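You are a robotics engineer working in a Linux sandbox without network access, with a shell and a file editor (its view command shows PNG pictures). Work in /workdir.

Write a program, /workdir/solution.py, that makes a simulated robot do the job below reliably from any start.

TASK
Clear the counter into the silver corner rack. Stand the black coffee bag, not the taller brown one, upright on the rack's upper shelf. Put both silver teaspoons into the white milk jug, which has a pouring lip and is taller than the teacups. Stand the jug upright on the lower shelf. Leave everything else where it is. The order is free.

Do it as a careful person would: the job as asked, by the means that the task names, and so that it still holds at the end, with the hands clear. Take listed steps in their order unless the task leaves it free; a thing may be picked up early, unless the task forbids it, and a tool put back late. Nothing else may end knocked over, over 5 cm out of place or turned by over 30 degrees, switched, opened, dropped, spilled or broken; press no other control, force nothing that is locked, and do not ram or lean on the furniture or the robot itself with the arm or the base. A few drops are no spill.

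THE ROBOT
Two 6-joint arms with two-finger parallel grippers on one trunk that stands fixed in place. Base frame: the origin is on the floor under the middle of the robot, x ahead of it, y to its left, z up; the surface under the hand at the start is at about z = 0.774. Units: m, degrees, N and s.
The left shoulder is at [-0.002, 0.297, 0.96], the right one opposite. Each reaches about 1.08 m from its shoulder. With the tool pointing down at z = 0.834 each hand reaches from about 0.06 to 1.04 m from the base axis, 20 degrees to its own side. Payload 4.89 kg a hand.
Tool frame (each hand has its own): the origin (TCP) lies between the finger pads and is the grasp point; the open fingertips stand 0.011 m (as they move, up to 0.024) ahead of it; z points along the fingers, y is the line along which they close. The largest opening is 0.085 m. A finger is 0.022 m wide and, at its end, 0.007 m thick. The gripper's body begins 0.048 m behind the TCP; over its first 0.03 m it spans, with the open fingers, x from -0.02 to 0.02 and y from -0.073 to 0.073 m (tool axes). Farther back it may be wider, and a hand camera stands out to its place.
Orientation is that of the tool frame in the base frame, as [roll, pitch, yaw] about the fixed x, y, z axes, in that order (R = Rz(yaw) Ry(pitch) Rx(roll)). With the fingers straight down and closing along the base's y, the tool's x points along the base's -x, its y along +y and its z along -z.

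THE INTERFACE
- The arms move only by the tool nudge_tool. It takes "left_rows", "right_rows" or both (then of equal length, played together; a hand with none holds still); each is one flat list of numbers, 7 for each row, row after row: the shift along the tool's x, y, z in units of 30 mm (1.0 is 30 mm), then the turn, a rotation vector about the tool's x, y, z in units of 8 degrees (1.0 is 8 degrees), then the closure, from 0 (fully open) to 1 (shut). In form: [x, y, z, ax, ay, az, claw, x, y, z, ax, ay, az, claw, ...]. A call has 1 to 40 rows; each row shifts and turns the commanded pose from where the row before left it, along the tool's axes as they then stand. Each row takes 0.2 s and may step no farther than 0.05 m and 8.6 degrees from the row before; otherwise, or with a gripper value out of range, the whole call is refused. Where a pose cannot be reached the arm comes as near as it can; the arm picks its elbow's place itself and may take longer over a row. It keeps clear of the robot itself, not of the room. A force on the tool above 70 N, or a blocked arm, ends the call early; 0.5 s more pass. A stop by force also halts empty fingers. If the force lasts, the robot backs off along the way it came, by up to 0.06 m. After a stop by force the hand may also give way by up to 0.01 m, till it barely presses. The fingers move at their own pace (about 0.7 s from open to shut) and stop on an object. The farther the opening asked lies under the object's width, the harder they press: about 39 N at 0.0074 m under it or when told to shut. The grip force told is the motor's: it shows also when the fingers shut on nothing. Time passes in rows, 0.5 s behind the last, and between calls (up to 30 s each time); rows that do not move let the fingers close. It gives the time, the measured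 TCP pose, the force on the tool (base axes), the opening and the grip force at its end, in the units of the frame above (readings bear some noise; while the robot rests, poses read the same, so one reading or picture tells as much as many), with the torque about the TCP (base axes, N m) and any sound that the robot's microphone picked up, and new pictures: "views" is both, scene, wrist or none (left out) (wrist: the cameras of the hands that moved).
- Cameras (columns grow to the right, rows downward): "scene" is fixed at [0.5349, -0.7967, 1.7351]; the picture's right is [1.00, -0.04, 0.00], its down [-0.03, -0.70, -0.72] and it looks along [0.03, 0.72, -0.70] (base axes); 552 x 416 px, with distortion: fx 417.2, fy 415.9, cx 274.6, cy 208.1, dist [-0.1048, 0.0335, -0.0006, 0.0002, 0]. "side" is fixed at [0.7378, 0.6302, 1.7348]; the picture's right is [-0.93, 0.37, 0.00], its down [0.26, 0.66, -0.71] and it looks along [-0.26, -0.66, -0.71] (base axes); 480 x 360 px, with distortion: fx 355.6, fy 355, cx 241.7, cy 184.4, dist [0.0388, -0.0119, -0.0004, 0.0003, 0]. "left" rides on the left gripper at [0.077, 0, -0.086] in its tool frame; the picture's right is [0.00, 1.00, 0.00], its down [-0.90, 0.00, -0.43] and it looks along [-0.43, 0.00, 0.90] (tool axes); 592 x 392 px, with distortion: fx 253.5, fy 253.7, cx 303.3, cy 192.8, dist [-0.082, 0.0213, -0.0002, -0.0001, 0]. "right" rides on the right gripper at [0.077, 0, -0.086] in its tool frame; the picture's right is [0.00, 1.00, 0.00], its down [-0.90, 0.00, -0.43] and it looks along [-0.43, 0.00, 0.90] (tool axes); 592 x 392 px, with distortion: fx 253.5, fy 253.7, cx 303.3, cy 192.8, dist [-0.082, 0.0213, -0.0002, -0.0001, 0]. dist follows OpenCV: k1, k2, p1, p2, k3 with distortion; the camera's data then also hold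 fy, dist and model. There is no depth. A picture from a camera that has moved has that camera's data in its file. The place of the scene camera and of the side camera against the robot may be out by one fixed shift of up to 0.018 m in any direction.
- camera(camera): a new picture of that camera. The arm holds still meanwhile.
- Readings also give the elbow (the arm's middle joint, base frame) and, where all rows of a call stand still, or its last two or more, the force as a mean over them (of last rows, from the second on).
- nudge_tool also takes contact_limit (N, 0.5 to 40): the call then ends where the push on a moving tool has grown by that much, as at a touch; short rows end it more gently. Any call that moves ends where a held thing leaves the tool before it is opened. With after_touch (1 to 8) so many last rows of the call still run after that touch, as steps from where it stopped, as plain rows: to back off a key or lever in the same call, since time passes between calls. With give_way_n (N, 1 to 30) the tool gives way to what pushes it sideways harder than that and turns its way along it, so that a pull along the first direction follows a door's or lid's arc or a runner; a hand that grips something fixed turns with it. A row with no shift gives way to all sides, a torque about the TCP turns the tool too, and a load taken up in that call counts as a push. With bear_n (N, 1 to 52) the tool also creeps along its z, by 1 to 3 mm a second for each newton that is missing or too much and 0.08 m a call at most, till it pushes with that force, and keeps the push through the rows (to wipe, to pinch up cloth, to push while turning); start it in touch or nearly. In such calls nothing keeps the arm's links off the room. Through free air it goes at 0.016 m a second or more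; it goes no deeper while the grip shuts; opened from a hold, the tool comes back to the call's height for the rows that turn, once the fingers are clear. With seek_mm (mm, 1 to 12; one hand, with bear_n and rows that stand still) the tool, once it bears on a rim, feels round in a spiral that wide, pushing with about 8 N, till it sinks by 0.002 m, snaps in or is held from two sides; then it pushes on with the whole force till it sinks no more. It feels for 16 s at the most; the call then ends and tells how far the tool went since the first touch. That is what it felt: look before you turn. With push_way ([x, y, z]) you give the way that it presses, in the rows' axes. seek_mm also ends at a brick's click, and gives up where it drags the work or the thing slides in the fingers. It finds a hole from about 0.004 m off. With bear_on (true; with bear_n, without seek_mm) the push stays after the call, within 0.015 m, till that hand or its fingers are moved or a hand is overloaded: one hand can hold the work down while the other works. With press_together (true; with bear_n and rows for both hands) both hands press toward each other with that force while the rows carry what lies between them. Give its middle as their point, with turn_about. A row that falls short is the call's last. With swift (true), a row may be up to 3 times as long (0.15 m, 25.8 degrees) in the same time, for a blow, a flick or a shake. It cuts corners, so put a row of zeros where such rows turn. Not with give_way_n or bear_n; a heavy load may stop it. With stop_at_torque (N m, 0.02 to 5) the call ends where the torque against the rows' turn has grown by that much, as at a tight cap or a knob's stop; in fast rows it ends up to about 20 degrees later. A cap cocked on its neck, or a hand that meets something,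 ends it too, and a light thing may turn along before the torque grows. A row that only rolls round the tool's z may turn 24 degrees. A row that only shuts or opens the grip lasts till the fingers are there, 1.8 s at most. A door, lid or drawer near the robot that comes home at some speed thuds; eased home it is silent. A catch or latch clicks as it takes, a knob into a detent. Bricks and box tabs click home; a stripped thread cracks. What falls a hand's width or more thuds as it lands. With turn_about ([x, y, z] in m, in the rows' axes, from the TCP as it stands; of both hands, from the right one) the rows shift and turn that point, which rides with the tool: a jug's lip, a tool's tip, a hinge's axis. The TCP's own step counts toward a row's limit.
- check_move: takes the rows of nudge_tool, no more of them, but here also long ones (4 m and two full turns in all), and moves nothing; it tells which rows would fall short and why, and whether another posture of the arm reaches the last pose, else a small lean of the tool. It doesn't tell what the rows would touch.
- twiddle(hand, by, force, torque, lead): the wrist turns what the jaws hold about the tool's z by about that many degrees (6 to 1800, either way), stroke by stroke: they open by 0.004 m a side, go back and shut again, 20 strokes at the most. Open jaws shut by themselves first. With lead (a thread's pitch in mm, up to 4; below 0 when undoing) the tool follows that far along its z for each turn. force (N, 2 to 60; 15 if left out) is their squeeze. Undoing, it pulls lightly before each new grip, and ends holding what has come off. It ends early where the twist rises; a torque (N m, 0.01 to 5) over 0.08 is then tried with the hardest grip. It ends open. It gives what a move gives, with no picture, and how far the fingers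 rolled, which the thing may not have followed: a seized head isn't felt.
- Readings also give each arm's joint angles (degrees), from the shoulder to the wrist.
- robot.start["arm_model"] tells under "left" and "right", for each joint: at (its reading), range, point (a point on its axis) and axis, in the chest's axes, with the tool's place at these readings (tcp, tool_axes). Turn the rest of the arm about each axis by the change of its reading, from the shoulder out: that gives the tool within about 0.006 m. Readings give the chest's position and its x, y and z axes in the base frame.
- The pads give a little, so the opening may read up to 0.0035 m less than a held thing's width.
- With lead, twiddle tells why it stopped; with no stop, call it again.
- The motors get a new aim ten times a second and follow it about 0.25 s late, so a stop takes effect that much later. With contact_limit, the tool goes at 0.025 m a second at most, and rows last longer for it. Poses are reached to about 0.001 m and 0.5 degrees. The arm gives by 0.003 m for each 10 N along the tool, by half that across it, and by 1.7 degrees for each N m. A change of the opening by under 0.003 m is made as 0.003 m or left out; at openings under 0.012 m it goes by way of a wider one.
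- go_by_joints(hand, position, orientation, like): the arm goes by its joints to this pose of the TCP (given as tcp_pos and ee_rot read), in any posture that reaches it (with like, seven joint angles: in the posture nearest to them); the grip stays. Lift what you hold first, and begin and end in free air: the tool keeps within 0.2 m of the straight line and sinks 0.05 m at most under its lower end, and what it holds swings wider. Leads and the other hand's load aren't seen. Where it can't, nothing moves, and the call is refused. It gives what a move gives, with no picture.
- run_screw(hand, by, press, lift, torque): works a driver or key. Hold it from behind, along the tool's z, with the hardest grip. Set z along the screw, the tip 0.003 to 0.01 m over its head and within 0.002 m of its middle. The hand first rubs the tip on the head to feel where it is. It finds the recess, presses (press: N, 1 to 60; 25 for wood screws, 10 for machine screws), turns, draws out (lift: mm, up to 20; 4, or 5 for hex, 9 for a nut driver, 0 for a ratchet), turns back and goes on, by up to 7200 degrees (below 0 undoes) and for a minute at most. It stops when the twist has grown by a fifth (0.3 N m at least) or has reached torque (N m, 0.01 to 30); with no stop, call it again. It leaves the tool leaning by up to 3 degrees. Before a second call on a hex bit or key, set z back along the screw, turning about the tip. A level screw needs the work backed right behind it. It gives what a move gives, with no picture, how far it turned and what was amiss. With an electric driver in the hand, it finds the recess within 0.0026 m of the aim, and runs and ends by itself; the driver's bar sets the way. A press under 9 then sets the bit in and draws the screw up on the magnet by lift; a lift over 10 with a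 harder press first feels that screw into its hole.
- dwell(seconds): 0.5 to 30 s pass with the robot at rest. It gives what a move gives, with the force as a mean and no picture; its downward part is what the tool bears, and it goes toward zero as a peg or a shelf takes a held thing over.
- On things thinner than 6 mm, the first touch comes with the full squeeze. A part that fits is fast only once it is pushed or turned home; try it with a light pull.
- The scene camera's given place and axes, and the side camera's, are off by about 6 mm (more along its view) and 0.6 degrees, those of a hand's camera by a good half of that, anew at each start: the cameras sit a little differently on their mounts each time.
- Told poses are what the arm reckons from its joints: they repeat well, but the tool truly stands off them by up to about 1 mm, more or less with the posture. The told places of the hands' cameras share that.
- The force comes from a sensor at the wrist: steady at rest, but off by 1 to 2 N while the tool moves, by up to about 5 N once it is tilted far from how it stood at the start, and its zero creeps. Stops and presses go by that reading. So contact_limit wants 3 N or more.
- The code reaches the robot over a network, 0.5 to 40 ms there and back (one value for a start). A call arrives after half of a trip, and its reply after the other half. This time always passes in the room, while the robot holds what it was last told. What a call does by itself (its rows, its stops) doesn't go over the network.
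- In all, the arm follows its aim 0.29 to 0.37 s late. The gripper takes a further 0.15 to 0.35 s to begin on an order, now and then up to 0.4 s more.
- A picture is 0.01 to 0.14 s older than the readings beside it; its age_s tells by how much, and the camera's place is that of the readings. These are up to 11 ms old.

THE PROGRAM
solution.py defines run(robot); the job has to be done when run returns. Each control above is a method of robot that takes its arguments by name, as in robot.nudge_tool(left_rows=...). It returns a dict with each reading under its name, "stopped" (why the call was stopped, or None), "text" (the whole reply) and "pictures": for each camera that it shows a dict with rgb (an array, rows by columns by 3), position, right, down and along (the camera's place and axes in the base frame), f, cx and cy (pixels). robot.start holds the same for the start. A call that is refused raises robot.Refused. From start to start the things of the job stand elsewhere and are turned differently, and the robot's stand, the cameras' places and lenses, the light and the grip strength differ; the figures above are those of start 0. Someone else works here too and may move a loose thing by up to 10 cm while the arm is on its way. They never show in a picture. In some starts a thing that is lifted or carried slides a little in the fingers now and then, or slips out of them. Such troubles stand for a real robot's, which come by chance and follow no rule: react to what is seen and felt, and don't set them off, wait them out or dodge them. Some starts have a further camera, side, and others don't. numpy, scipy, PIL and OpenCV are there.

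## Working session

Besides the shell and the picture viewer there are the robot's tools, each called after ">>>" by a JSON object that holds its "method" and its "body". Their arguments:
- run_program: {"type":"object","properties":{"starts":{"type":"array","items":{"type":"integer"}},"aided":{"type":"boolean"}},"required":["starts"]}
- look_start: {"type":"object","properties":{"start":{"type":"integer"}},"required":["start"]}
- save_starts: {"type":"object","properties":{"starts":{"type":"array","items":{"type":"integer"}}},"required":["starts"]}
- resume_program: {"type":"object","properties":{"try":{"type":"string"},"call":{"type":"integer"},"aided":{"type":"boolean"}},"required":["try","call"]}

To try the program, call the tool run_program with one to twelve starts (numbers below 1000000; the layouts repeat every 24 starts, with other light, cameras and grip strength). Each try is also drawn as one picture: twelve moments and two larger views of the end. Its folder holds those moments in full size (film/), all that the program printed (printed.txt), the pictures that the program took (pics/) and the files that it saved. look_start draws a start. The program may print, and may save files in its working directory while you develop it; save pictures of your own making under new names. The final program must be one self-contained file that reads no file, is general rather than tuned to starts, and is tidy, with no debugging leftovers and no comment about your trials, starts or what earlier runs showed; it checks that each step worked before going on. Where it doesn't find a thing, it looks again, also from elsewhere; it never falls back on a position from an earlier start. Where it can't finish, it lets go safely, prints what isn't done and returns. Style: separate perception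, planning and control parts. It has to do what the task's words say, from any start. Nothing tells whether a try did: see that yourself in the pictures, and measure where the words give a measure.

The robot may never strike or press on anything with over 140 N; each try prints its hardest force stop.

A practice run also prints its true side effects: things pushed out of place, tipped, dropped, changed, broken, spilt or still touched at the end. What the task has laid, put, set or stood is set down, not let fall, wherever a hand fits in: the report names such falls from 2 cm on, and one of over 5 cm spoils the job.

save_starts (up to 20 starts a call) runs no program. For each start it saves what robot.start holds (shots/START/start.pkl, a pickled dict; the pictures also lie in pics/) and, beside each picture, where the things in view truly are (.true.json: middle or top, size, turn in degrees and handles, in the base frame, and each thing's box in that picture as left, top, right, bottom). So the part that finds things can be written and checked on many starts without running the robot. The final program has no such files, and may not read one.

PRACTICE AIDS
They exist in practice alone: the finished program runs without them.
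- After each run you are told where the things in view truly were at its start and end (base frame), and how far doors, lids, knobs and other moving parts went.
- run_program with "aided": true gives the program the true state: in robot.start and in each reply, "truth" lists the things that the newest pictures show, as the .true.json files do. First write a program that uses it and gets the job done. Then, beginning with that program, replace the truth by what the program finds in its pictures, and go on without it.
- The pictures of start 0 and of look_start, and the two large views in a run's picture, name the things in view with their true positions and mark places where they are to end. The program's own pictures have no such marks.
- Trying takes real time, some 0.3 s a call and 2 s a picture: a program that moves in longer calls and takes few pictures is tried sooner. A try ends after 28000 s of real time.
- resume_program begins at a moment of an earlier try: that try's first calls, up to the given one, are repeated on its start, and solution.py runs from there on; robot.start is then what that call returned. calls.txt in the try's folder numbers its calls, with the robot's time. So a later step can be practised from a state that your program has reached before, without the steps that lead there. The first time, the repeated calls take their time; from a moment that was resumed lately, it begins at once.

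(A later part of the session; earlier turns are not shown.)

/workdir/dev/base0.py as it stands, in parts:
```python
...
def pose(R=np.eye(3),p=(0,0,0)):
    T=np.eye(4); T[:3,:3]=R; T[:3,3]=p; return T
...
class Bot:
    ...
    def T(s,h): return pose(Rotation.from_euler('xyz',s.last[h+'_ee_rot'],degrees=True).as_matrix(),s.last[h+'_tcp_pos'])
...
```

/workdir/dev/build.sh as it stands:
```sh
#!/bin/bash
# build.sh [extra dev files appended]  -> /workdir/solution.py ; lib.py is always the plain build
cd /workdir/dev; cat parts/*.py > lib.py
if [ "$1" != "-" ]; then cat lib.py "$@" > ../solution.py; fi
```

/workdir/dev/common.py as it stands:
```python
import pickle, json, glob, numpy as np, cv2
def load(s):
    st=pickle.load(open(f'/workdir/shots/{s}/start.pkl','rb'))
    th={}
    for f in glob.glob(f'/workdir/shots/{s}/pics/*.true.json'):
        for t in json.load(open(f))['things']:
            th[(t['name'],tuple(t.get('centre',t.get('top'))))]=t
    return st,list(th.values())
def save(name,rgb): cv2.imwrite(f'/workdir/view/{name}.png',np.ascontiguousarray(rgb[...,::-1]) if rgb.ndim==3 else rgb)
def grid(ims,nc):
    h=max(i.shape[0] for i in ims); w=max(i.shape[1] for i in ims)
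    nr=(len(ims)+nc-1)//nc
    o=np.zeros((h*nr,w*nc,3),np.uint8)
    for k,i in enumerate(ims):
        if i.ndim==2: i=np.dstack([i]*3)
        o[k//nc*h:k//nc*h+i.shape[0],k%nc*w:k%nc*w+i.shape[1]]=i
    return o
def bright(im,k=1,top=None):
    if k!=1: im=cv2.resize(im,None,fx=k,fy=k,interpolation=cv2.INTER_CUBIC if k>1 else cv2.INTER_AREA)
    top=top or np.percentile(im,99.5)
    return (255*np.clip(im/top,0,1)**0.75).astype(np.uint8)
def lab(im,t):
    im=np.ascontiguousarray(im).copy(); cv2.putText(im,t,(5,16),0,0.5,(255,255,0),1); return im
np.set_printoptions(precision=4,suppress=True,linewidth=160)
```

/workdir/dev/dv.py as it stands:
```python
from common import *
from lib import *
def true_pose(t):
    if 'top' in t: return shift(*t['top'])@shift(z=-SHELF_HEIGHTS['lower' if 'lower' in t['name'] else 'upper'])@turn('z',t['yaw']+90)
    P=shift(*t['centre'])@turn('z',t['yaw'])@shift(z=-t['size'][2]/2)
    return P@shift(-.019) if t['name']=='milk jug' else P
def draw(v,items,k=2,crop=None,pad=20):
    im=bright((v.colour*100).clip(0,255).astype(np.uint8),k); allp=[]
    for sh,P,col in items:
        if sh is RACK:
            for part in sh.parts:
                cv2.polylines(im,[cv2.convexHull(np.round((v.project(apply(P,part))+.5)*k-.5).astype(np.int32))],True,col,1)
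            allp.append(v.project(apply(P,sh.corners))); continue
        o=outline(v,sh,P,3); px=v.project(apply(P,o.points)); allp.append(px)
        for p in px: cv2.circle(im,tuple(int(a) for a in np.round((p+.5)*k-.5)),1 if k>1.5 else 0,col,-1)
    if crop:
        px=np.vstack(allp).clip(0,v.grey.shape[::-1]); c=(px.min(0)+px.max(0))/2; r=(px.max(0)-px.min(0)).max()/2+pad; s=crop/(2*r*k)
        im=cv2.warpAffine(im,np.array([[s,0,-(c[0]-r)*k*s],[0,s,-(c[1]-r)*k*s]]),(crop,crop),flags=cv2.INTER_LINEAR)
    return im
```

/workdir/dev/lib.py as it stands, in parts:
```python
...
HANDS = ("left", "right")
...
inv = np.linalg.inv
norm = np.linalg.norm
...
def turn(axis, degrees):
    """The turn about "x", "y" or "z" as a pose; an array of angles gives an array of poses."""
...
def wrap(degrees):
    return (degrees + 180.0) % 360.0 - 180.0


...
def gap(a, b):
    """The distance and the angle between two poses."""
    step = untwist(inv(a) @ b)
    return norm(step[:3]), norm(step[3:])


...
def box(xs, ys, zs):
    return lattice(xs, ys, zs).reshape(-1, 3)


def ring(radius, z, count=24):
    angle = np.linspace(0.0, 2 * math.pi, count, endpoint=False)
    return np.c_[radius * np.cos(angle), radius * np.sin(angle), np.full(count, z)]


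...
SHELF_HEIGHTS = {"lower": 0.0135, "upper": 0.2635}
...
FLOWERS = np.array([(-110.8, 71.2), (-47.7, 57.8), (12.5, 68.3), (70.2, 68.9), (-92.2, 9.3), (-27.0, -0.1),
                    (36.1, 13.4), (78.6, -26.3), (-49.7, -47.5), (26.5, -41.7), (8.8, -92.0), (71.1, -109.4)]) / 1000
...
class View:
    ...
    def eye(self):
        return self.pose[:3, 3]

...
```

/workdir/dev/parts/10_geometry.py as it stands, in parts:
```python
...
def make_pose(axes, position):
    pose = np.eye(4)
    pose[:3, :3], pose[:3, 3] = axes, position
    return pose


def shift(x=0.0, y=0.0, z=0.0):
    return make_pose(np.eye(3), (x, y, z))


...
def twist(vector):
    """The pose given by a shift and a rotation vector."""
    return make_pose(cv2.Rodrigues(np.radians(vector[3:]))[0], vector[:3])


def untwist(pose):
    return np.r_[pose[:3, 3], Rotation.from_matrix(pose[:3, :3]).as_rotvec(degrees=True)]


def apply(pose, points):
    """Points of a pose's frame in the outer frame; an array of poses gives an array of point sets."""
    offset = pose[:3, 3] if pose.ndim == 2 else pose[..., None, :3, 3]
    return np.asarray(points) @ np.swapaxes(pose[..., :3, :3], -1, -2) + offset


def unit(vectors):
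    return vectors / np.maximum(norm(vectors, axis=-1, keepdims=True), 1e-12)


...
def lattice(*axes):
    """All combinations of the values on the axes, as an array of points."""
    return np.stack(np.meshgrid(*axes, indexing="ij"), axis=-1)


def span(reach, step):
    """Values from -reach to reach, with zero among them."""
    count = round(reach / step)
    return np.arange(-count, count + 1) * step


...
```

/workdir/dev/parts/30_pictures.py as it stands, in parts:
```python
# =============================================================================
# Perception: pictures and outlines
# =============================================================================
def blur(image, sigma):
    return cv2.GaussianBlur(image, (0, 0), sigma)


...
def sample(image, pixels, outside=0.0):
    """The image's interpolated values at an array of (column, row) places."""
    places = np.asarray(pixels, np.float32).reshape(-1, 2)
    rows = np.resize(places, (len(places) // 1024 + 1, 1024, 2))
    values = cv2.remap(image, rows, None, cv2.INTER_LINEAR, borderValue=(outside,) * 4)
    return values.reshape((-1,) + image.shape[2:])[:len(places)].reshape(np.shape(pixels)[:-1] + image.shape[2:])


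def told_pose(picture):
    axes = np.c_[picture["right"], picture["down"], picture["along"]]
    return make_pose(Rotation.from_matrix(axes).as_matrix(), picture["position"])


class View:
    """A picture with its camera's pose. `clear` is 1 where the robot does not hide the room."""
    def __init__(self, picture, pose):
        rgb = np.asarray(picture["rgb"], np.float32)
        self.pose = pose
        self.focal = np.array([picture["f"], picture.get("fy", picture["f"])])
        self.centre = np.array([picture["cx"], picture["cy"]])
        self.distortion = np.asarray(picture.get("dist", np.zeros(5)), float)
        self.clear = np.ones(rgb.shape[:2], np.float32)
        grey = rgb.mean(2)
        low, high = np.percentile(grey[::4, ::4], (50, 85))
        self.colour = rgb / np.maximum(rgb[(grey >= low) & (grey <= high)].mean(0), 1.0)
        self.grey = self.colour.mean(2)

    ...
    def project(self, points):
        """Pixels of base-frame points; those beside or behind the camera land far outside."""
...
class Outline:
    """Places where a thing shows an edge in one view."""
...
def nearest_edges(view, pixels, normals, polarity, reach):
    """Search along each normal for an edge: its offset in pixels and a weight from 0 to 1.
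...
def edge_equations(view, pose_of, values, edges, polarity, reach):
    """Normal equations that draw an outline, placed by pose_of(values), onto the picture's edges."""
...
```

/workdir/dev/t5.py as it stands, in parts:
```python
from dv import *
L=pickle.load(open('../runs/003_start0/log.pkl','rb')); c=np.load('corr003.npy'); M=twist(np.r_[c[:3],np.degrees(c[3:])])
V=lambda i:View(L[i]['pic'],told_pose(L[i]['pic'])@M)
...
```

View /workdir/view/a.png

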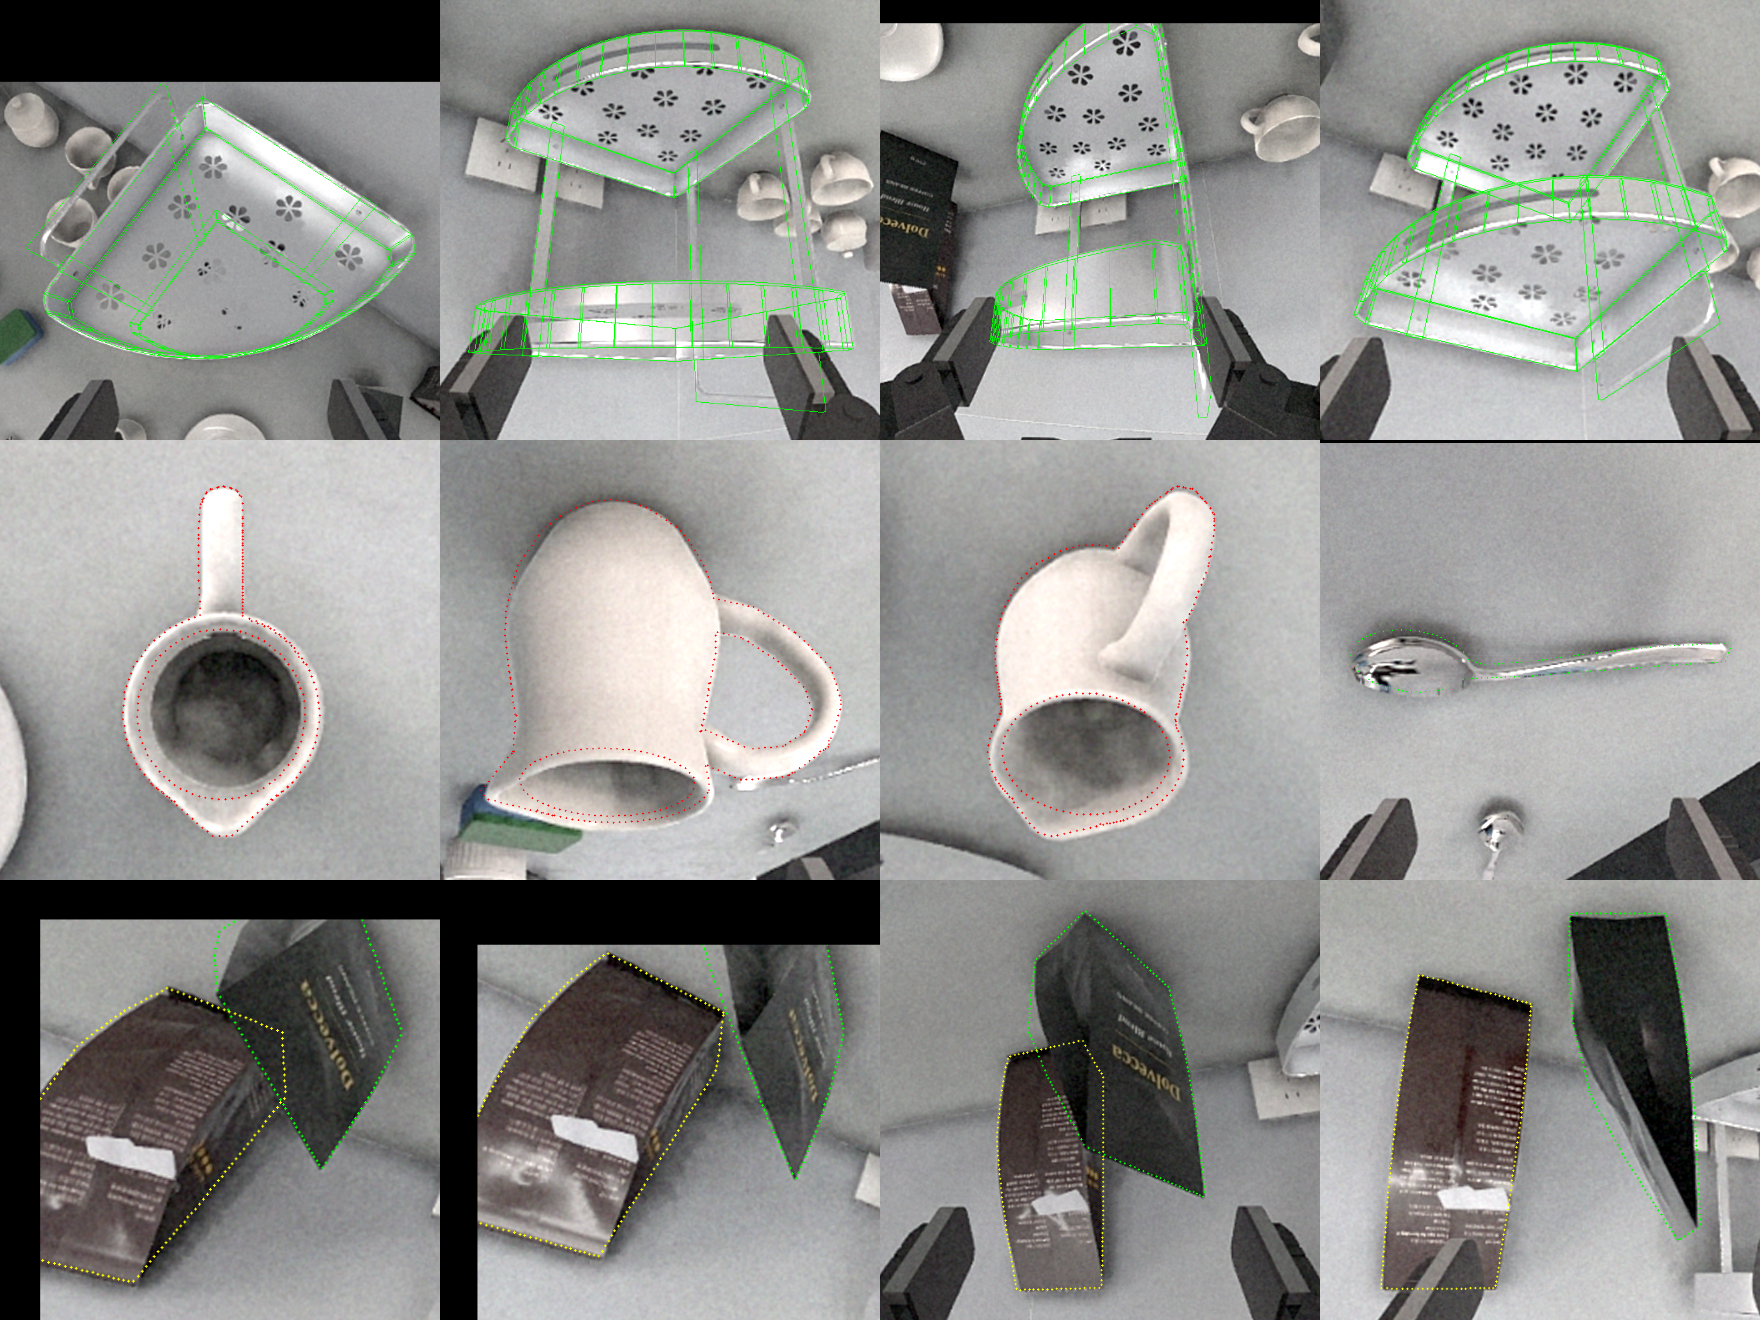

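```bash
cd /workdir/dev; cat > t6.py <<'E'
from dv import *
from scipy.sparse import lil_matrix
L=pickle.load(open('../runs/003_start0/log.pkl','rb')); c=np.load('corr003.npy'); M=twist(np.r_[c[:3],np.degrees(c[3:])])
a=math.radians(25.5); CR=np.array([[0,1,0],[-math.cos(a),0,-math.sin(a)],[-math.sin(a),0,math.cos(a)]]).T
NOM={'left':make_pose(CR,(.0778,-.0002,-.0851)),'right':make_pose(CR,(.0762,-.0017,-.0858))}
C0=make_pose(CR,(.077,0,-.086))
pic=L[19]['pic']; C=NOM['right']@M
K=np.array([[pic['f'],0,pic['cx']],[0,pic['fy'],pic['cy']],[0,0,1]])
def back(X,Y,ax,val):
    n=cv2.undistortPointsIter(np.array([[[(X+.5)/3-.5,(Y+.5)/3-.5+220]]]),K,pic['dist'],None,None,(3,30,1e-9))[0,0]
    d=C[:3,:3]@[*n,1]; return C[:3,3]+d*(val-C[ax,3])/d[ax]
segs=[((578,50),(608,50),0,.011),((619,64),(632,132),1,-.0425),((628,162),(554,322),1,-.0425),((503,108),(433,208),0,.0075),((517,368),(570,492),0,.0195),
((694,414),(766,415),0,.030),((782,418),(840,435),0,.030),((668,446),(630,463),0,.034),((620,470),(590,496),0,.034),((292,280),(342,270),0,.008),((168,300),(30,447),0,.0175),((205,272),(240,261),0,.0175),((365,250),(405,226),0,.0195),((330,448),(310,490),0,-.0175),((362,445),(366,490),0,.0195)]
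S=np.array([[back(*p,ax,v),back(*q,ax,v)] for p,q,ax,v in segs[:13]])
def edges(S,v):
    SS=np.vstack([S,(S*(1,-1,1))[:,::-1]]); t=np.linspace(0,1,8)[:,None]
    P=SS[:,None,0]*(1-t)+SS[:,None,1]*t; d=unit(v.project(P+1e-3*(SS[:,1]-SS[:,0])[:,None])-v.project(P))
    return Outline(P.reshape(-1,3),(d[...,::-1]*(1,-1)).reshape(-1,2),np.zeros(P.size//3,bool))
SIG=np.array([.003]*3+[.3]*3)
def fit(pic,S):
    v=View(pic,C0); e=edges(S,v); sl=blur(v.slope,1.5)
    g=lattice(*[span(.012,.0012)]*3).reshape(-1,1,3); e2=e[::3]
    sc=np.clip((sample(sl,v.project(e2.points+g))*e2.normals).sum(-1),0,.1).mean(1); x=np.r_[g[sc.argmax(),0]/.003,0,0,0]
    po=lambda x:C0@twist(x*SIG)@inv(C0); x[:3]=CR.T@x[:3]
    for r in(5,4,3,2,2,2):
        A,b=edge_equations(v,po,x,e,1,r); x=x+np.linalg.solve(A+np.eye(6)*.5,b-.5*x)
    v.pose=inv(po(x))@C0; e=edges(S,v); px=v.project(e.points); m,w=nearest_edges(v,px,e.normals,1,2)
    return v,px+m[:,None]*e.normals,e.normals,w*(w>.85),np.sqrt(np.diag(inv(A)))*SIG*.3
pics=[(s,h,load(s)[0]['pictures'][h]) for s in range(40) for h in HANDS]
yy,xx=np.mgrid[-12:13,-12:13]; rr=np.hypot(xx,yy)*2; tm=blur(-((rr>3)&(rr<14.5)).astype(np.float32),1.3)
def flowers(s,h,v):
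    st,th=load(s); T=true_pose([t for t in th if 'lower' in t['name']][0])@shift(z=SHELF_HEIGHTS['lower']); tool=told_pose(st['pictures'][h])@inv(NOM[h]); out=[]
    for f in FLOWERS:
        P=apply(inv(tool)@T,lattice(span(.04,.002)+f[0],span(.04,.002)+f[1],[0])[:,:,0]); im=sample(v.grey,v.project(P)); sc=cv2.resize(cv2.matchTemplate(im,tm,cv2.TM_CCOEFF_NORMED),None,fx=5,fy=5,interpolation=cv2.INTER_CUBIC)
        if sc.max()>.75:
            i,j=np.unravel_index(sc.argmax(),sc.shape); d=(np.array([i,j])-42)*.0004; out.append((P[20,20],v.project(apply(inv(tool)@T,np.r_[f+d,0])),d))
    return out
for it in range(3):
    R=[fit(p,S) for s,h,p in pics]; FL=[flowers(s,h,r[0]) for (s,h,p),r in zip(pics,R)]
    E_=np.array([np.median([o[2] for o in f],0) for f in FL if len(f)>3]); print('flower err mm mean/std',len(E_),E_.mean(0)*1000,E_.std(0)*1000,np.abs(E_).max(0)*1000)
    U=np.array([untwist(inv(NOM[h])@r[0].pose) for (s,h,p),r in zip(pics,R)]); print(U.mean(0),U.std(0),np.abs(U).max(0),R[0][4])
    if it==2: break
    P0=[r[0].pose.copy() for r in R]; n=S.size
    def res(x):
        out=[]; S2=S+x[:n].reshape(S.shape)*1e-3; P=edges(S2,R[0][0]).points
        for k,(v,px,nn,w,_) in enumerate(R):
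            v.pose=P0[k]@twist(x[n+6*k:n+6*k+6]*SIG)
            out.append(np.r_[((v.project(P)-px)*nn).sum(1)*w,.6*untwist(inv(NOM[pics[k][1]])@v.pose)/SIG,np.ravel([v.project(o[0])-o[1] for o in FL[k]])*.7])
        res.n=[len(o) for o in out]
        return np.concatenate(out+[x[:n]*.15])
    x0=np.zeros(n+480); m=len(res(x0)); J=lil_matrix((m,len(x0))); J[:,:n]=1; o=0
    for k,c_ in enumerate(res.n): J[o:o+c_,n+6*k:n+6*k+6]=1; o+=c_
    r=least_squares(res,x0,jac_sparsity=J,loss='cauchy',f_scale=.5,max_nfev=25,x_scale='jac'); S=S+r.x[:n].reshape(S.shape)*1e-3; print('res',np.median(np.abs(r.fun[r.fun!=0])))
print(np.round(S*1000,2).tolist())
E
time python3 t6.py
```

```text
Traceback (most recent call last):
  File "/workdir/dev/t6.py", line 39, in <module>
    R=[fit(p,S) for s,h,p in pics]; FL=[flowers(s,h,r[0]) for (s,h,p),r in zip(pics,R)]
       ~~~^^^^^
  File "/workdir/dev/t6.py", line 26, in fit
    A,b=edge_equations(v,po,x,e,1,r); x=x+np.linalg.solve(A+np.eye(6)*.5,b-.5*x)
        ~~~~~~~~~~~~~~^^^^^^^^^^^^^^
  File "/workdir/dev/lib.py", line 396, in edge_equations
    miss, weight = nearest_edges(view, pixels, edges.normals, polarity, reach)
                   ~~~~~~~~~~~~~^^^^^^^^^^^^^^^^^^^^^^^^^^^^^^^^^^^^^^^^^^^^^^
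  File "/workdir/dev/lib.py", line 390, in nearest_edges
    return offsets[1:-1][best] + np.clip(0.25 * (before[best] - after[best]) / bend, -0.25, 0.25), merit[best]
           ~~~~~~~~~~~~~^^^^^^
IndexError: too many indices for array: array is 1-dimensional, but 2 were indexed

real	0m1.058s
user	0m0.680s
sys	0m0.273s
```

```bash
cd /workdir/dev; sed -i 's/return offsets\[1:-1\]\[best\] + /return offsets[best[1] + 1] + /' parts/30_pictures.py; ./build.sh -; export OMP_NUM_THREADS=1 OPENBLAS_NUM_THREADS=1; time python3 t6.py
```

```text
flower err mm mean/std 53 [-9.9509 -0.9509] [6.0056 4.4364] [16.8 16.8]
[ 0.0008  0.0021  0.0006  0.6149  0.1399 -0.0617] [0.002  0.0018 0.0026 0.4939 0.3073 0.256 ] [0.0062 0.0051 0.0066 1.7661 0.9316 0.6581] [0.0001 0.0001 0.     0.0458 0.0386 0.0263]
res 0.30533639364062887
flower err mm mean/std 57 [-8.9614 -2.    ] [7.0127 5.3018] [16.8 16.8]
[ 0.0009  0.002   0.0008  0.5534  0.1023 -0.0601] [0.0019 0.0016 0.0026 0.5372 0.3161 0.2587] [0.006  0.0051 0.0065 1.6541 0.9239 0.716 ] [0.0001 0.0001 0.     0.0468 0.034  0.0243]
res 0.3085571418377945
flower err mm mean/std 59 [-7.5119 -0.5729] [8.0933 5.3199] [16.8 16.8]
[ 0.0007  0.0019  0.0008  0.4599  0.1423 -0.076 ] [0.0018 0.0016 0.0026 0.584  0.3318 0.2572] [0.006  0.0051 0.0064 1.5211 0.8977 0.6007] [0.0001 0.0001 0.     0.0432 0.0316 0.0225]
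[[[10.8, -46.8, 7.72], [10.67, -28.73, 7.71]], [[5.74, -42.47, 12.6], [-10.07, -42.44, 12.0]], [[-11.9, -42.55, 8.48], [-11.91, -42.42, -22.74]], [[7.32, -54.5, -1.87], [7.59, -54.37, -21.16]], [[20.07, -27.18, -50.22], [20.4, -19.01, -59.8]], [[30.12, -13.98, -59.73], [30.09, -3.5, -59.69]], [[29.72, -2.56, -60.04], [30.02, 1.74, -60.97]], [[34.0, -8.04, -64.11], [34.0, -9.95, -65.12]], [[34.0, -10.4, -65.52], [34.0, -11.62, -66.93]], [[8.02, -64.25, -33.44], [8.1, -59.54, -31.79]], [[17.45, -65.91, -43.82], [16.81, -63.89, -56.35]], [[17.42, -64.61, -40.3], [17.49, -62.21, -38.78]], [[19.44, -48.22, -38.47], [19.48, -45.95, -35.29]]]
real	1m32.317s
user	1m29.149s
sys	0m2.456s
```

```bash
cd /workdir/dev; export OMP_NUM_THREADS=1 OPENBLAS_NUM_THREADS=1; python3 - <<'E'
s=open('t6.py').read()
s=s.replace("def edges(S,v):","S[[3,7,8,10]]=S[[3,7,8,10]][:,::-1]\ndef edges(S,v):")
s=s.replace("[x[:n]*.15])","[x[:n]*.15,3*(x[:n].reshape(S.shape)*unit(S[:,1]-S[:,0])[:,None]).sum(-1).ravel()])").replace("max_nfev=25","max_nfev=60")
open('t6.py','w').write(s)
E
time python3 t6.py
```

```text
flower err mm mean/std 53 [-10.7019  -2.6943] [5.7101 5.4261] [16.8 16.8]
[ 0.0011  0.0021  0.0007  0.6233  0.0382 -0.0015] [0.0022 0.0016 0.0028 0.4617 0.331  0.2315] [0.0077 0.0053 0.0066 1.5139 0.9952 0.521 ] [0.0001 0.     0.     0.0369 0.0351 0.0215]
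res 0.285148234394924
flower err mm mean/std 60 [-10.03  -3.27] [5.7833 5.1874] [16.8 16.8]
[0.0012 0.0021 0.0007 0.5382 0.0154 0.0117] [0.0021 0.0016 0.0027 0.4638 0.3127 0.2461] [0.0071 0.0054 0.0065 1.4508 1.0762 0.709 ] [0.0001 0.     0.     0.0332 0.0339 0.0204]
res 0.30456956791626416
flower err mm mean/std 59 [-9.1763 -3.122 ] [5.8736 5.045 ] [16.8 14.4]
[0.0012 0.0021 0.0007 0.4932 0.0003 0.0205] [0.0021 0.0016 0.0027 0.4611 0.3339 0.256 ] [0.0067 0.0053 0.0066 1.4    1.0317 0.8193] [0.0001 0.     0.     0.0337 0.0282 0.0216]
[[[10.73, -46.4, 7.7], [10.6, -41.59, 7.59]], [[5.0, -42.46, 12.04], [-8.89, -42.32, 11.56]], [[-11.47, -42.43, 8.07], [-11.61, -42.37, -23.05]], [[7.68, -54.29, -21.64], [7.54, -54.43, -2.01]], [[19.18, -27.29, -50.36], [20.26, -19.13, -59.95]], [[30.01, -8.15, -59.64], [29.81, -3.42, -59.72]], [[29.48, -2.33, -60.0], [29.79, 1.6, -60.96]], [[34.15, -10.16, -64.92], [34.16, -8.23, -63.92]], [[34.35, -11.9, -66.65], [34.26, -10.61, -65.3]], [[8.07, -64.09, -33.67], [8.18, -59.23, -31.97]], [[17.16, -64.52, -56.55], [17.44, -65.86, -43.52]], [[17.39, -64.58, -40.38], [17.46, -62.11, -38.85]], [[19.27, -48.38, -38.35], [19.31, -46.03, -35.24]]]
real	3m14.425s
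user	3m10.543s
sys	0m2.363s
```

```bash
cd /workdir/dev; export OMP_NUM_THREADS=1 OPENBLAS_NUM_THREADS=1; python3 - <<'E'
s=open('t6.py').read()
s=s.replace("((517,368),(570,492),0,.0195)","((517,368),(570,492),0,.0195)").replace("0,.030)","0,.012)").replace("0,.034)","0,.012)")
a=s.index("    r=least_squares(res"); b=s.index("print(np.round(S")
s=s[:a]+'''    from scipy.optimize._numdiff import approx_derivative
    x=x0
    for _ in range(7):
        f=res(x); Jx=approx_derivative(res,x,method='2-point',abs_step=1e-3,sparsity=J.tocsr()); w=1/(1+(f/.5)**2); w[-(n+n//3):]=1
        o=0
        for k,c_ in enumerate(res.n): w[o+len(R[k][1]):o+len(R[k][1])+6]=.5; o+=c_
        Jw=Jx.multiply(w[:,None]).tocsr(); x=x-np.linalg.solve((Jw.T@Jx).toarray(),Jw.T@f)
    S=S+x[:n].reshape(S.shape)*1e-3; print('res',np.median(np.abs(f[f!=0])), np.mean([r[3].reshape(2,-1,8).mean((0,2)) for r in R],0).round(2))
'''+s[b:]
s=s.replace("range(3):\n    R=","range(5):\n    R=").replace("it==2","it==4")
open('t6.py','w').write(s)
E
time python3 t6.py
```

```text
flower err mm mean/std 61 [-14.0459  -1.6525] [2.4397 6.8706] [16.8 13.6]
[ 0.0012  0.0022  0.0006  0.6345  0.0141 -0.0082] [0.0022 0.0018 0.0031 0.2278 0.4927 0.2624] [0.0058 0.0068 0.007  1.4105 1.1574 0.7969] [0.0001 0.0001 0.     0.0517 0.0299 0.0216]
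res 0.15376548562641196 [0.81 0.97 0.83 0.86 0.51 0.97 0.97 0.39 0.26 0.84 0.77 0.87 0.77]
flower err mm mean/std 71 [ 0.5211 -1.5127] [1.945  1.6185] [5.8 6.8]
[ 0.001   0.0008 -0.0005 -0.1722  0.0859 -0.0137] [0.0021 0.0019 0.0031 0.181  0.1999 0.219 ] [0.0069 0.0055 0.008  0.6904 0.6629 0.6069] [0.     0.0001 0.     0.0432 0.0245 0.0179]
res 0.15498217210451987 [0.79 0.95 0.81 0.87 0.75 0.97 0.97 0.92 0.69 0.84 0.76 0.57 0.77]
flower err mm mean/std 71 [-0.4366 -1.4845] [1.9304 1.5123] [4.8 6.4]
[ 0.001   0.0009 -0.0004 -0.1183  0.0917 -0.0198] [0.0021 0.0019 0.0031 0.1776 0.1969 0.2171] [0.0068 0.0057 0.0079 0.6807 0.6546 0.5499] [0.     0.0001 0.     0.0443 0.0244 0.017 ]
res 0.15745741078074754 [0.74 0.93 0.76 0.88 0.78 0.97 0.97 0.92 0.69 0.84 0.75 0.64 0.77]
flower err mm mean/std 71 [-0.3465 -1.5352] [1.9133 1.4936] [4.8 6.4]
[ 0.001   0.0009 -0.0004 -0.121   0.0901 -0.0184] [0.0021 0.0019 0.0031 0.1782 0.1955 0.2179] [0.0068 0.0057 0.0078 0.6939 0.6566 0.5532] [0.     0.0001 0.     0.0444 0.0242 0.0167]
res 0.16218436971570865 [0.71 0.93 0.74 0.88 0.79 0.98 0.97 0.92 0.69 0.85 0.77 0.74 0.77]
flower err mm mean/std 71 [-0.6423 -1.5408] [1.9388 1.5218] [4.8 6.4]
[ 0.001   0.001  -0.0004 -0.1078  0.0904 -0.0197] [0.0021 0.0019 0.0031 0.1801 0.1969 0.2193] [0.0068 0.0057 0.0078 0.6939 0.6638 0.5846] [0.     0.0001 0.     0.0451 0.0242 0.0168]
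[[[13.62, -46.63, 3.26], [13.43, -41.77, 3.08]], [[5.29, -39.65, 4.56], [-8.62, -40.41, 4.38]], [[-5.62, -39.99, 8.1], [-5.88, -39.94, -23.03]], [[10.99, -52.33, -21.64], [10.48, -52.43, -2.01]], [[20.03, -27.99, -50.78], [20.11, -19.79, -60.36]], [[13.89, -13.31, -50.68], [13.65, -6.86, -50.61]], [[13.78, -5.92, -51.03], [13.82, -0.7, -52.44]], [[11.56, -18.15, -53.15], [11.84, -15.1, -52.01]], [[11.53, -21.19, -55.61], [11.69, -19.03, -53.79]], [[10.92, -63.35, -36.7], [11.0, -58.4, -35.04]], [[15.2, -67.82, -56.8], [15.73, -68.95, -43.68]], [[15.47, -66.95, -38.12], [15.78, -61.44, -37.56]], [[15.43, -52.52, -35.44], [15.67, -49.97, -32.34]]]
real	1m23.220s
user	1m19.267s
sys	0m2.740s
```

```bash
cd /workdir/dev; export OMP_NUM_THREADS=1 OPENBLAS_NUM_THREADS=1; sed -i 's/self.centre = np.array(\[picture\["cx"\], picture\["cy"\]\])/& - 0.5/' parts/30_pictures.py; ./build.sh -; python3 - <<'E'
s=open('t6.py').read()
s=s.replace(".6*untwist(inv(NOM[pics[k][1]])@v.pose)/SIG",".6*untwist(inv(C0)@v.pose)/SIG")
s=s.replace("return np.concatenate(out+[x[:n]*.15,","return np.concatenate(out+[x[:n]*.15,2e4*np.r_[S2[0,:,0]-.011,S2[1,:,1]+.0425,S2[2,:,1]+.0425],").replace("w[-(n+n//3):]","w[-(n+n//3+6):]")
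s=s.replace("    if it==4: break","    for hh in HANDS: print(hh,np.mean([np.median([o[2] for o in f],0) for f,p in zip(FL,pics) if len(f)>3 and p[1]==hh],0)*1000)\n    if it==4: break")
open('t6.py','w').write(s)
E
time python3 t6.py | tail -6
```

```text
res 0.13967416477151148 [0.86 0.97 0.83 0.86 0.69 0.98 0.97 0.92 0.66 0.81 0.69 0.53 0.77]
flower err mm mean/std 71 [ 0.0113 -0.7803] [2.0213 1.4842] [4.4 5.2]
[ 0.0009  0.0002 -0.001  -0.0662  0.0347 -0.0098] [0.0022 0.002  0.0033 0.1755 0.1966 0.22  ] [0.007  0.0052 0.0088 0.6044 0.5966 0.5683] [0.     0.0001 0.     0.0429 0.0235 0.0175]
left [-0.2529 -0.9588]
right [ 0.2541 -0.6162]
[[[11.0, -46.38, 7.61], [11.0, -41.57, 7.36]], [[5.12, -42.5, 10.6], [-8.8, -42.5, 10.07]], [[-10.08, -42.5, 8.07], [-10.3, -42.5, -23.07]], [[7.66, -55.61, -21.69], [7.56, -55.59, -2.05]], [[17.34, -28.03, -50.81], [17.47, -19.82, -60.4]], [[10.83, -13.39, -48.7], [10.62, -6.92, -48.67]], [[10.76, -5.45, -49.33], [10.78, -0.21, -50.7]], [[8.46, -18.95, -51.24], [8.72, -15.9, -50.11]], [[8.33, -22.72, -54.19], [8.53, -20.58, -52.32]], [[7.72, -64.61, -33.02], [8.13, -59.6, -31.52]], [[12.68, -71.34, -57.12], [12.74, -72.92, -44.03]], [[12.56, -68.83, -34.79], [13.22, -62.28, -35.79]], [[12.79, -55.67, -33.6], [12.59, -53.91, -29.71]]]
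real	1m19.944s
user	1m17.627s
sys	0m2.507s
```

```bash
cd /workdir
cd dev/parts && cat > 25_robot.py <<'E'

# =============================================================================
# The robot's geometry
# =============================================================================

MAX_OPENING = 0.085
FINGER_HALF_WIDTH = 0.011
TOOL_DOWN = turn("y", 180.0)
HAND_CAMERA = shift(0.077, 0.0, -0.086) @ turn("y", -25.5) @ turn("z", 90.0)


def fingertip(opening):
    """How far the fingertips stand ahead of the TCP."""
    return math.sqrt(0.0571 ** 2 - (opening / 2 - 0.0055) ** 2) - 0.0328


def linkage(opening):
    """The (y, z) places of one finger's pivots: at the palm, at the pad, at the outer knuckle and at the crank."""
    half, tip = opening / 2, fingertip(opening)
    crank = math.radians(33.5) - math.asin((half - 0.0055) / 0.0571)
    return np.array([(0.0132, -0.0775), (half + 0.008, tip - 0.044), (half + 0.026, tip - 0.050),
                     (0.0306 + 0.0317 * math.cos(crank), -0.0835 + 0.0317 * math.sin(crank))])


def hand_parts(opening):
    """The front of the gripper as convex parts in the tool frame."""
    half, tip = opening / 2, fingertip(opening)
    finger = [box((-0.011, 0.011), (half, half + 0.007), (tip - 0.038, tip)),
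              box((-0.008, 0.008), (half, half + 0.014), (tip - 0.045, tip - 0.008)),
              np.vstack([box((-0.018, 0.018), (y - 0.005, y + 0.005), (z - 0.005, z + 0.005)) for y, z in linkage(opening)])]
    palm = np.vstack([box((-0.012, 0.012), (-0.02, 0.02), [-0.048]), box((-0.02, 0.02), (-0.04, 0.04), [-0.075])])
    return finger + [part * (1, -1, 1) for part in finger] + [palm]


def hand_balls(opening):
    """The gripper and its camera as balls (x, y, z, radius) in the tool frame; the pads' come first."""
    half, tip = opening / 2, fingertip(opening)
    palm, pad, knuckle, crank = linkage(opening)
    finger = [(x, half + 0.0035, tip - back, 0.004) for x in (-0.0075, 0.0075) for back in (0.0035, 0.013, 0.026)]
    finger += [(0.0, half + 0.0075, tip - 0.019, 0.007)]
    finger += [(x, y, z, 0.009) for x in (-0.01, 0.01) for y, z in (pad, (palm + pad) / 2, knuckle, (knuckle + crank) / 2, crank)]
    finger += [(0.0, 0.008, -0.068, 0.02), (0.0, 0.025, -0.088, 0.022), (-0.047, 0.012, -0.089, 0.013), (-0.047, 0.012, -0.109, 0.013)]
    balls = [(x, side * y, z, radius) for x, y, z, radius in finger for side in (1, -1)]
    balls += [(*point, 0.012) for point in ring(0.029, -0.108, 8)]
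    balls += [(0.0, 0.0, z, 0.042) for z in (-0.13, -0.16, -0.19)]
    return np.array(balls + [(0.082, 0.0, -0.097, 0.02), (0.055, 0.0, -0.112, 0.01)])


PAD_BALLS = 14


class Kinematics:
    """One arm's closed-form kinematics, elbow up and wrist unflipped. The left arm mirrors the right."""

    def __init__(self, hand, model, chest):
        self.mirror = np.diag([1.0, 1.0 if hand == "right" else -1.0, 1.0, 1.0])
        base, shoulder, _, elbow, wrist1, wrist2, wrist3 = np.array(model["point"])
        across, outward = np.array(model["axis"])[[1, 5]]
        self.base = chest @ shift(*base) @ self.mirror
        self.upper = norm(np.cross(elbow - shoulder, across))
        self.fore = norm(np.cross(wrist1 - elbow, across))
        self.aside = abs((wrist2 - base) @ across)
        self.link = abs((wrist3 - wrist2) @ outward)
        self.tool = norm(np.cross(np.array(model["tcp"]) - wrist2, outward))
        self.limits = np.delete(np.array(model["range"]), 2, axis=0) + (4.0, -4.0)
        self.limits[2, 0] = 12.0
        self.limits[4] = (14.0, 160.0)

    def frames(self, joints):
        q = np.moveaxis(np.asarray(joints, float), -1, 0)
        upper = self.base @ turn("z", q[0]) @ turn("y", q[1])
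        fore = upper @ shift(z=self.upper) @ turn("y", q[2])
        wrist = fore @ shift(z=self.fore) @ turn("y", -q[3])
        tool = wrist @ shift(self.link, self.aside) @ turn("x", 90 - q[4]) @ TOOL_DOWN @ turn("z", q[5])
        return upper, fore, wrist, tool @ shift(z=self.tool) @ self.mirror

    def forward(self, joints):
        return self.frames(joints)[-1]

    def inverse(self, poses):
        """Joint angles for an array of tool poses; NaN where a pose is out of reach."""
        local = inv(self.base) @ poses @ self.mirror @ shift(z=-self.tool)
        x, y, z = np.moveaxis(local[..., :3, 3], -1, 0)
        with np.errstate(invalid="ignore"):
            radial = np.sqrt(x * x + y * y - self.aside ** 2)
            pan = np.degrees(np.arctan2(y, x) - np.arctan2(self.aside, radial))
            local = turn("z", -pan) @ local
            swing = np.degrees(np.arccos(local[..., 1, 2]))
            pitch = np.arctan2(-local[..., 0, 2], -local[..., 2, 2])
            radial, z = radial - self.link * np.cos(pitch), z + self.link * np.sin(pitch)
            bend = np.arccos((radial ** 2 + z ** 2 - self.upper ** 2 - self.fore ** 2) / (2 * self.upper * self.fore))
        lean = np.arctan2(radial, z) - np.arctan2(self.fore * np.sin(bend), self.upper + self.fore * np.cos(bend))
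        lean, bend, pitch = np.degrees([lean, bend, pitch])
        rest = np.swapaxes(turn("y", pitch) @ turn("x", 90 - swing) @ TOOL_DOWN, -1, -2) @ local
        roll = np.degrees(np.arctan2(rest[..., 1, 0], rest[..., 0, 0]))
        joints = np.stack([pan, lean, bend, wrap(lean + bend - pitch - 100) + 100, swing, roll], axis=-1)
        allowed = ((joints >= self.limits[:, 0]) & (joints <= self.limits[:, 1])).all(-1, keepdims=True)
        return np.where(allowed, joints, np.nan)

    def strain(self, joints):
        """A cost that grows as joints near their limits."""
        room = np.minimum(joints - self.limits[:, 0], self.limits[:, 1] - joints)
        return (np.clip(1 - room / 20.0, 0, 1) ** 2).sum(-1)

    def balls(self, joints, opening):
        """Centres and radii of the balls that cover the hand and, with a margin, the arm."""
        upper, fore, wrist, tool = self.frames(joints)
        links = [(tool, hand_balls(opening)),
                 (tool, [(0, 0, z - self.tool, 0.055) for z in (0.01, -0.035)]),
                 (wrist, [(0, y, 0, 0.058) for y in (-0.01, 0.04, 0.085)]),
                 (wrist, [(x, self.aside, 0, 0.055) for x in (-0.035, 0.005, 0.05)]),
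                 (fore, [(0, 0.007, z, 0.06) for z in np.linspace(0.05, self.fore - 0.05, 6)]),
                 (fore, [(0, y, 0, 0.075) for y in (0.01, 0.08, 0.15)]),
                 (upper, [(0, 0.138, z, 0.07) for z in np.linspace(0.2, self.upper - 0.07, 3)])]
        centres = np.concatenate([apply(frame, np.array(balls)[:, :3]) for frame, balls in links], axis=-2)
        return centres, np.concatenate([np.array(balls)[:, 3] for _, balls in links])

E
cd ..; ./build.sh -; cat > t7.py <<'E'
from dv import *
ims=[]
for s in (10,2,17,19):
    st,th=load(s); v=View(st['pictures']['scene'],told_pose(st['pictures']['scene'])); im=bright(st['pictures']['scene']['rgb'],1.6); k=1.6
    for h in HANDS:
        K=Kinematics(h,st['arm_model'][h],make_pose(np.array(st['chest axes']).T,st['chest position'])); q=np.delete(st[h+'_joint angles'],2)
        T=make_pose(Rotation.from_euler('xyz',st[h+'_ee_rot'],degrees=True).as_matrix(),st[h+'_tcp_pos'])
        print(gap(K.forward(q),T),K.inverse(T)-q,K.upper,K.fore,K.aside,K.link,K.tool,st['chest position'],st['chest axes'][0])
        c,r=K.balls(q,.085)
        for p,rr in zip(c,r):
            d=(p-v.eye)@v.pose[:3,2]
            if d>.1 and rr>.015: cv2.circle(im,tuple(int(a) for a in v.project(p)*k),int(rr/d*v.focal[0]*k),(0,255,0),1)
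    for P in (np.array([[.17,-.53,.797],[.17,.53,.797],[-.05,.53,.797],[-.05,-.53,.797]]),np.array([[0,0,.8],[0,0,1.4]])):
        cv2.polylines(im,[np.int32(v.project(P)*k)],True,(255,0,0),1)
    ims.append(im)
save('a',grid(ims,2))
E
python3 t7.py
```

```text
(np.float64(0.0004263635766432302), np.float64(0.07270482769026343)) [-0.0247 -0.0082  0.0212  0.0818  0.0235 -0.0247] 0.4249928629645512 0.3919517776067166 0.13400610999999998 0.09996349000000002 0.2420515634849007 [-0.0001, 0.0001, 0.9601] [1.0, 0.0, 0.0]
(np.float64(0.0005987073743395746), np.float64(8.762152843485286e-15)) [-0.0553  0.0054  0.0507  0.0561  0.     -0.0553] 0.42496631903017834 0.39197543378955624 0.13398021 0.09998244 0.2420700604881015 [-0.0001, 0.0001, 0.9601] [1.0, 0.0, 0.0]
(np.float64(0.0004759960991236398), np.float64(0.1014665090829353)) [ 0.0428  0.0314 -0.0237 -0.0911 -0.0155  0.0256] 0.4249558960028597 0.39203875614492717 0.13398807999999998 0.10000621000000003 0.24199160626970292 [0.0, -0.0, 0.96] [1.0, 0.0003, 0.0]
(np.float64(0.0003933994379940671), np.float64(0.11718873070149954)) [-0.0352 -0.0001  0.0354  0.0353  0.      0.082 ] 0.4249943984352081 0.39208098846528033 0.13403106999999997 0.10004540999999999 0.24204178559242723 [0.0, -0.0, 0.96] [1.0, 0.0003, 0.0]
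(np.float64(0.0004996111854319517), np.float64(0.10259263534310306)) [ 0.0109 -0.0733  0.0198  0.0465  0.      0.0338] 0.42497314284617344 0.3920724399713477 0.13401081 0.09999233000000005 0.24201170614048204 [0.0003, -0.0, 0.96] [1.0, -0.0004, 0.0]
(np.float64(0.0007595661978745695), np.float64(0.06570535318816266)) [-0.0369  0.0114  0.0843  0.0346  0.0078 -0.0598] 0.42505420297540897 0.3920053561895165 0.13402967999999998 0.10001 0.24200246657424485 [0.0003, -0.0, 0.96] [1.0, -0.0004, 0.0]
(np.float64(0.0005905175992726149), np.float64(0.10000000000001874)) [-0.0462  0.0245  0.0267 -0.0487  0.     -0.0462] 0.42500170440213825 0.39198972150719713 0.13407085 0.09995010000000001 0.24203760106239158 [0.0002, -0.0, 0.96] [1.0, 0.0, 0.0]
(np.float64(0.0004760281490508859), np.float64(1.674153306560986e-14)) [-0.012  -0.058   0.0236 -0.0345  0.     -0.012 ] 0.4250054598344341 0.3920117192101532 0.13399042000000003 0.10000449999999995 0.2420326320384442 [0.0002, -0.0, 0.96] [1.0, 0.0, 0.0]
```

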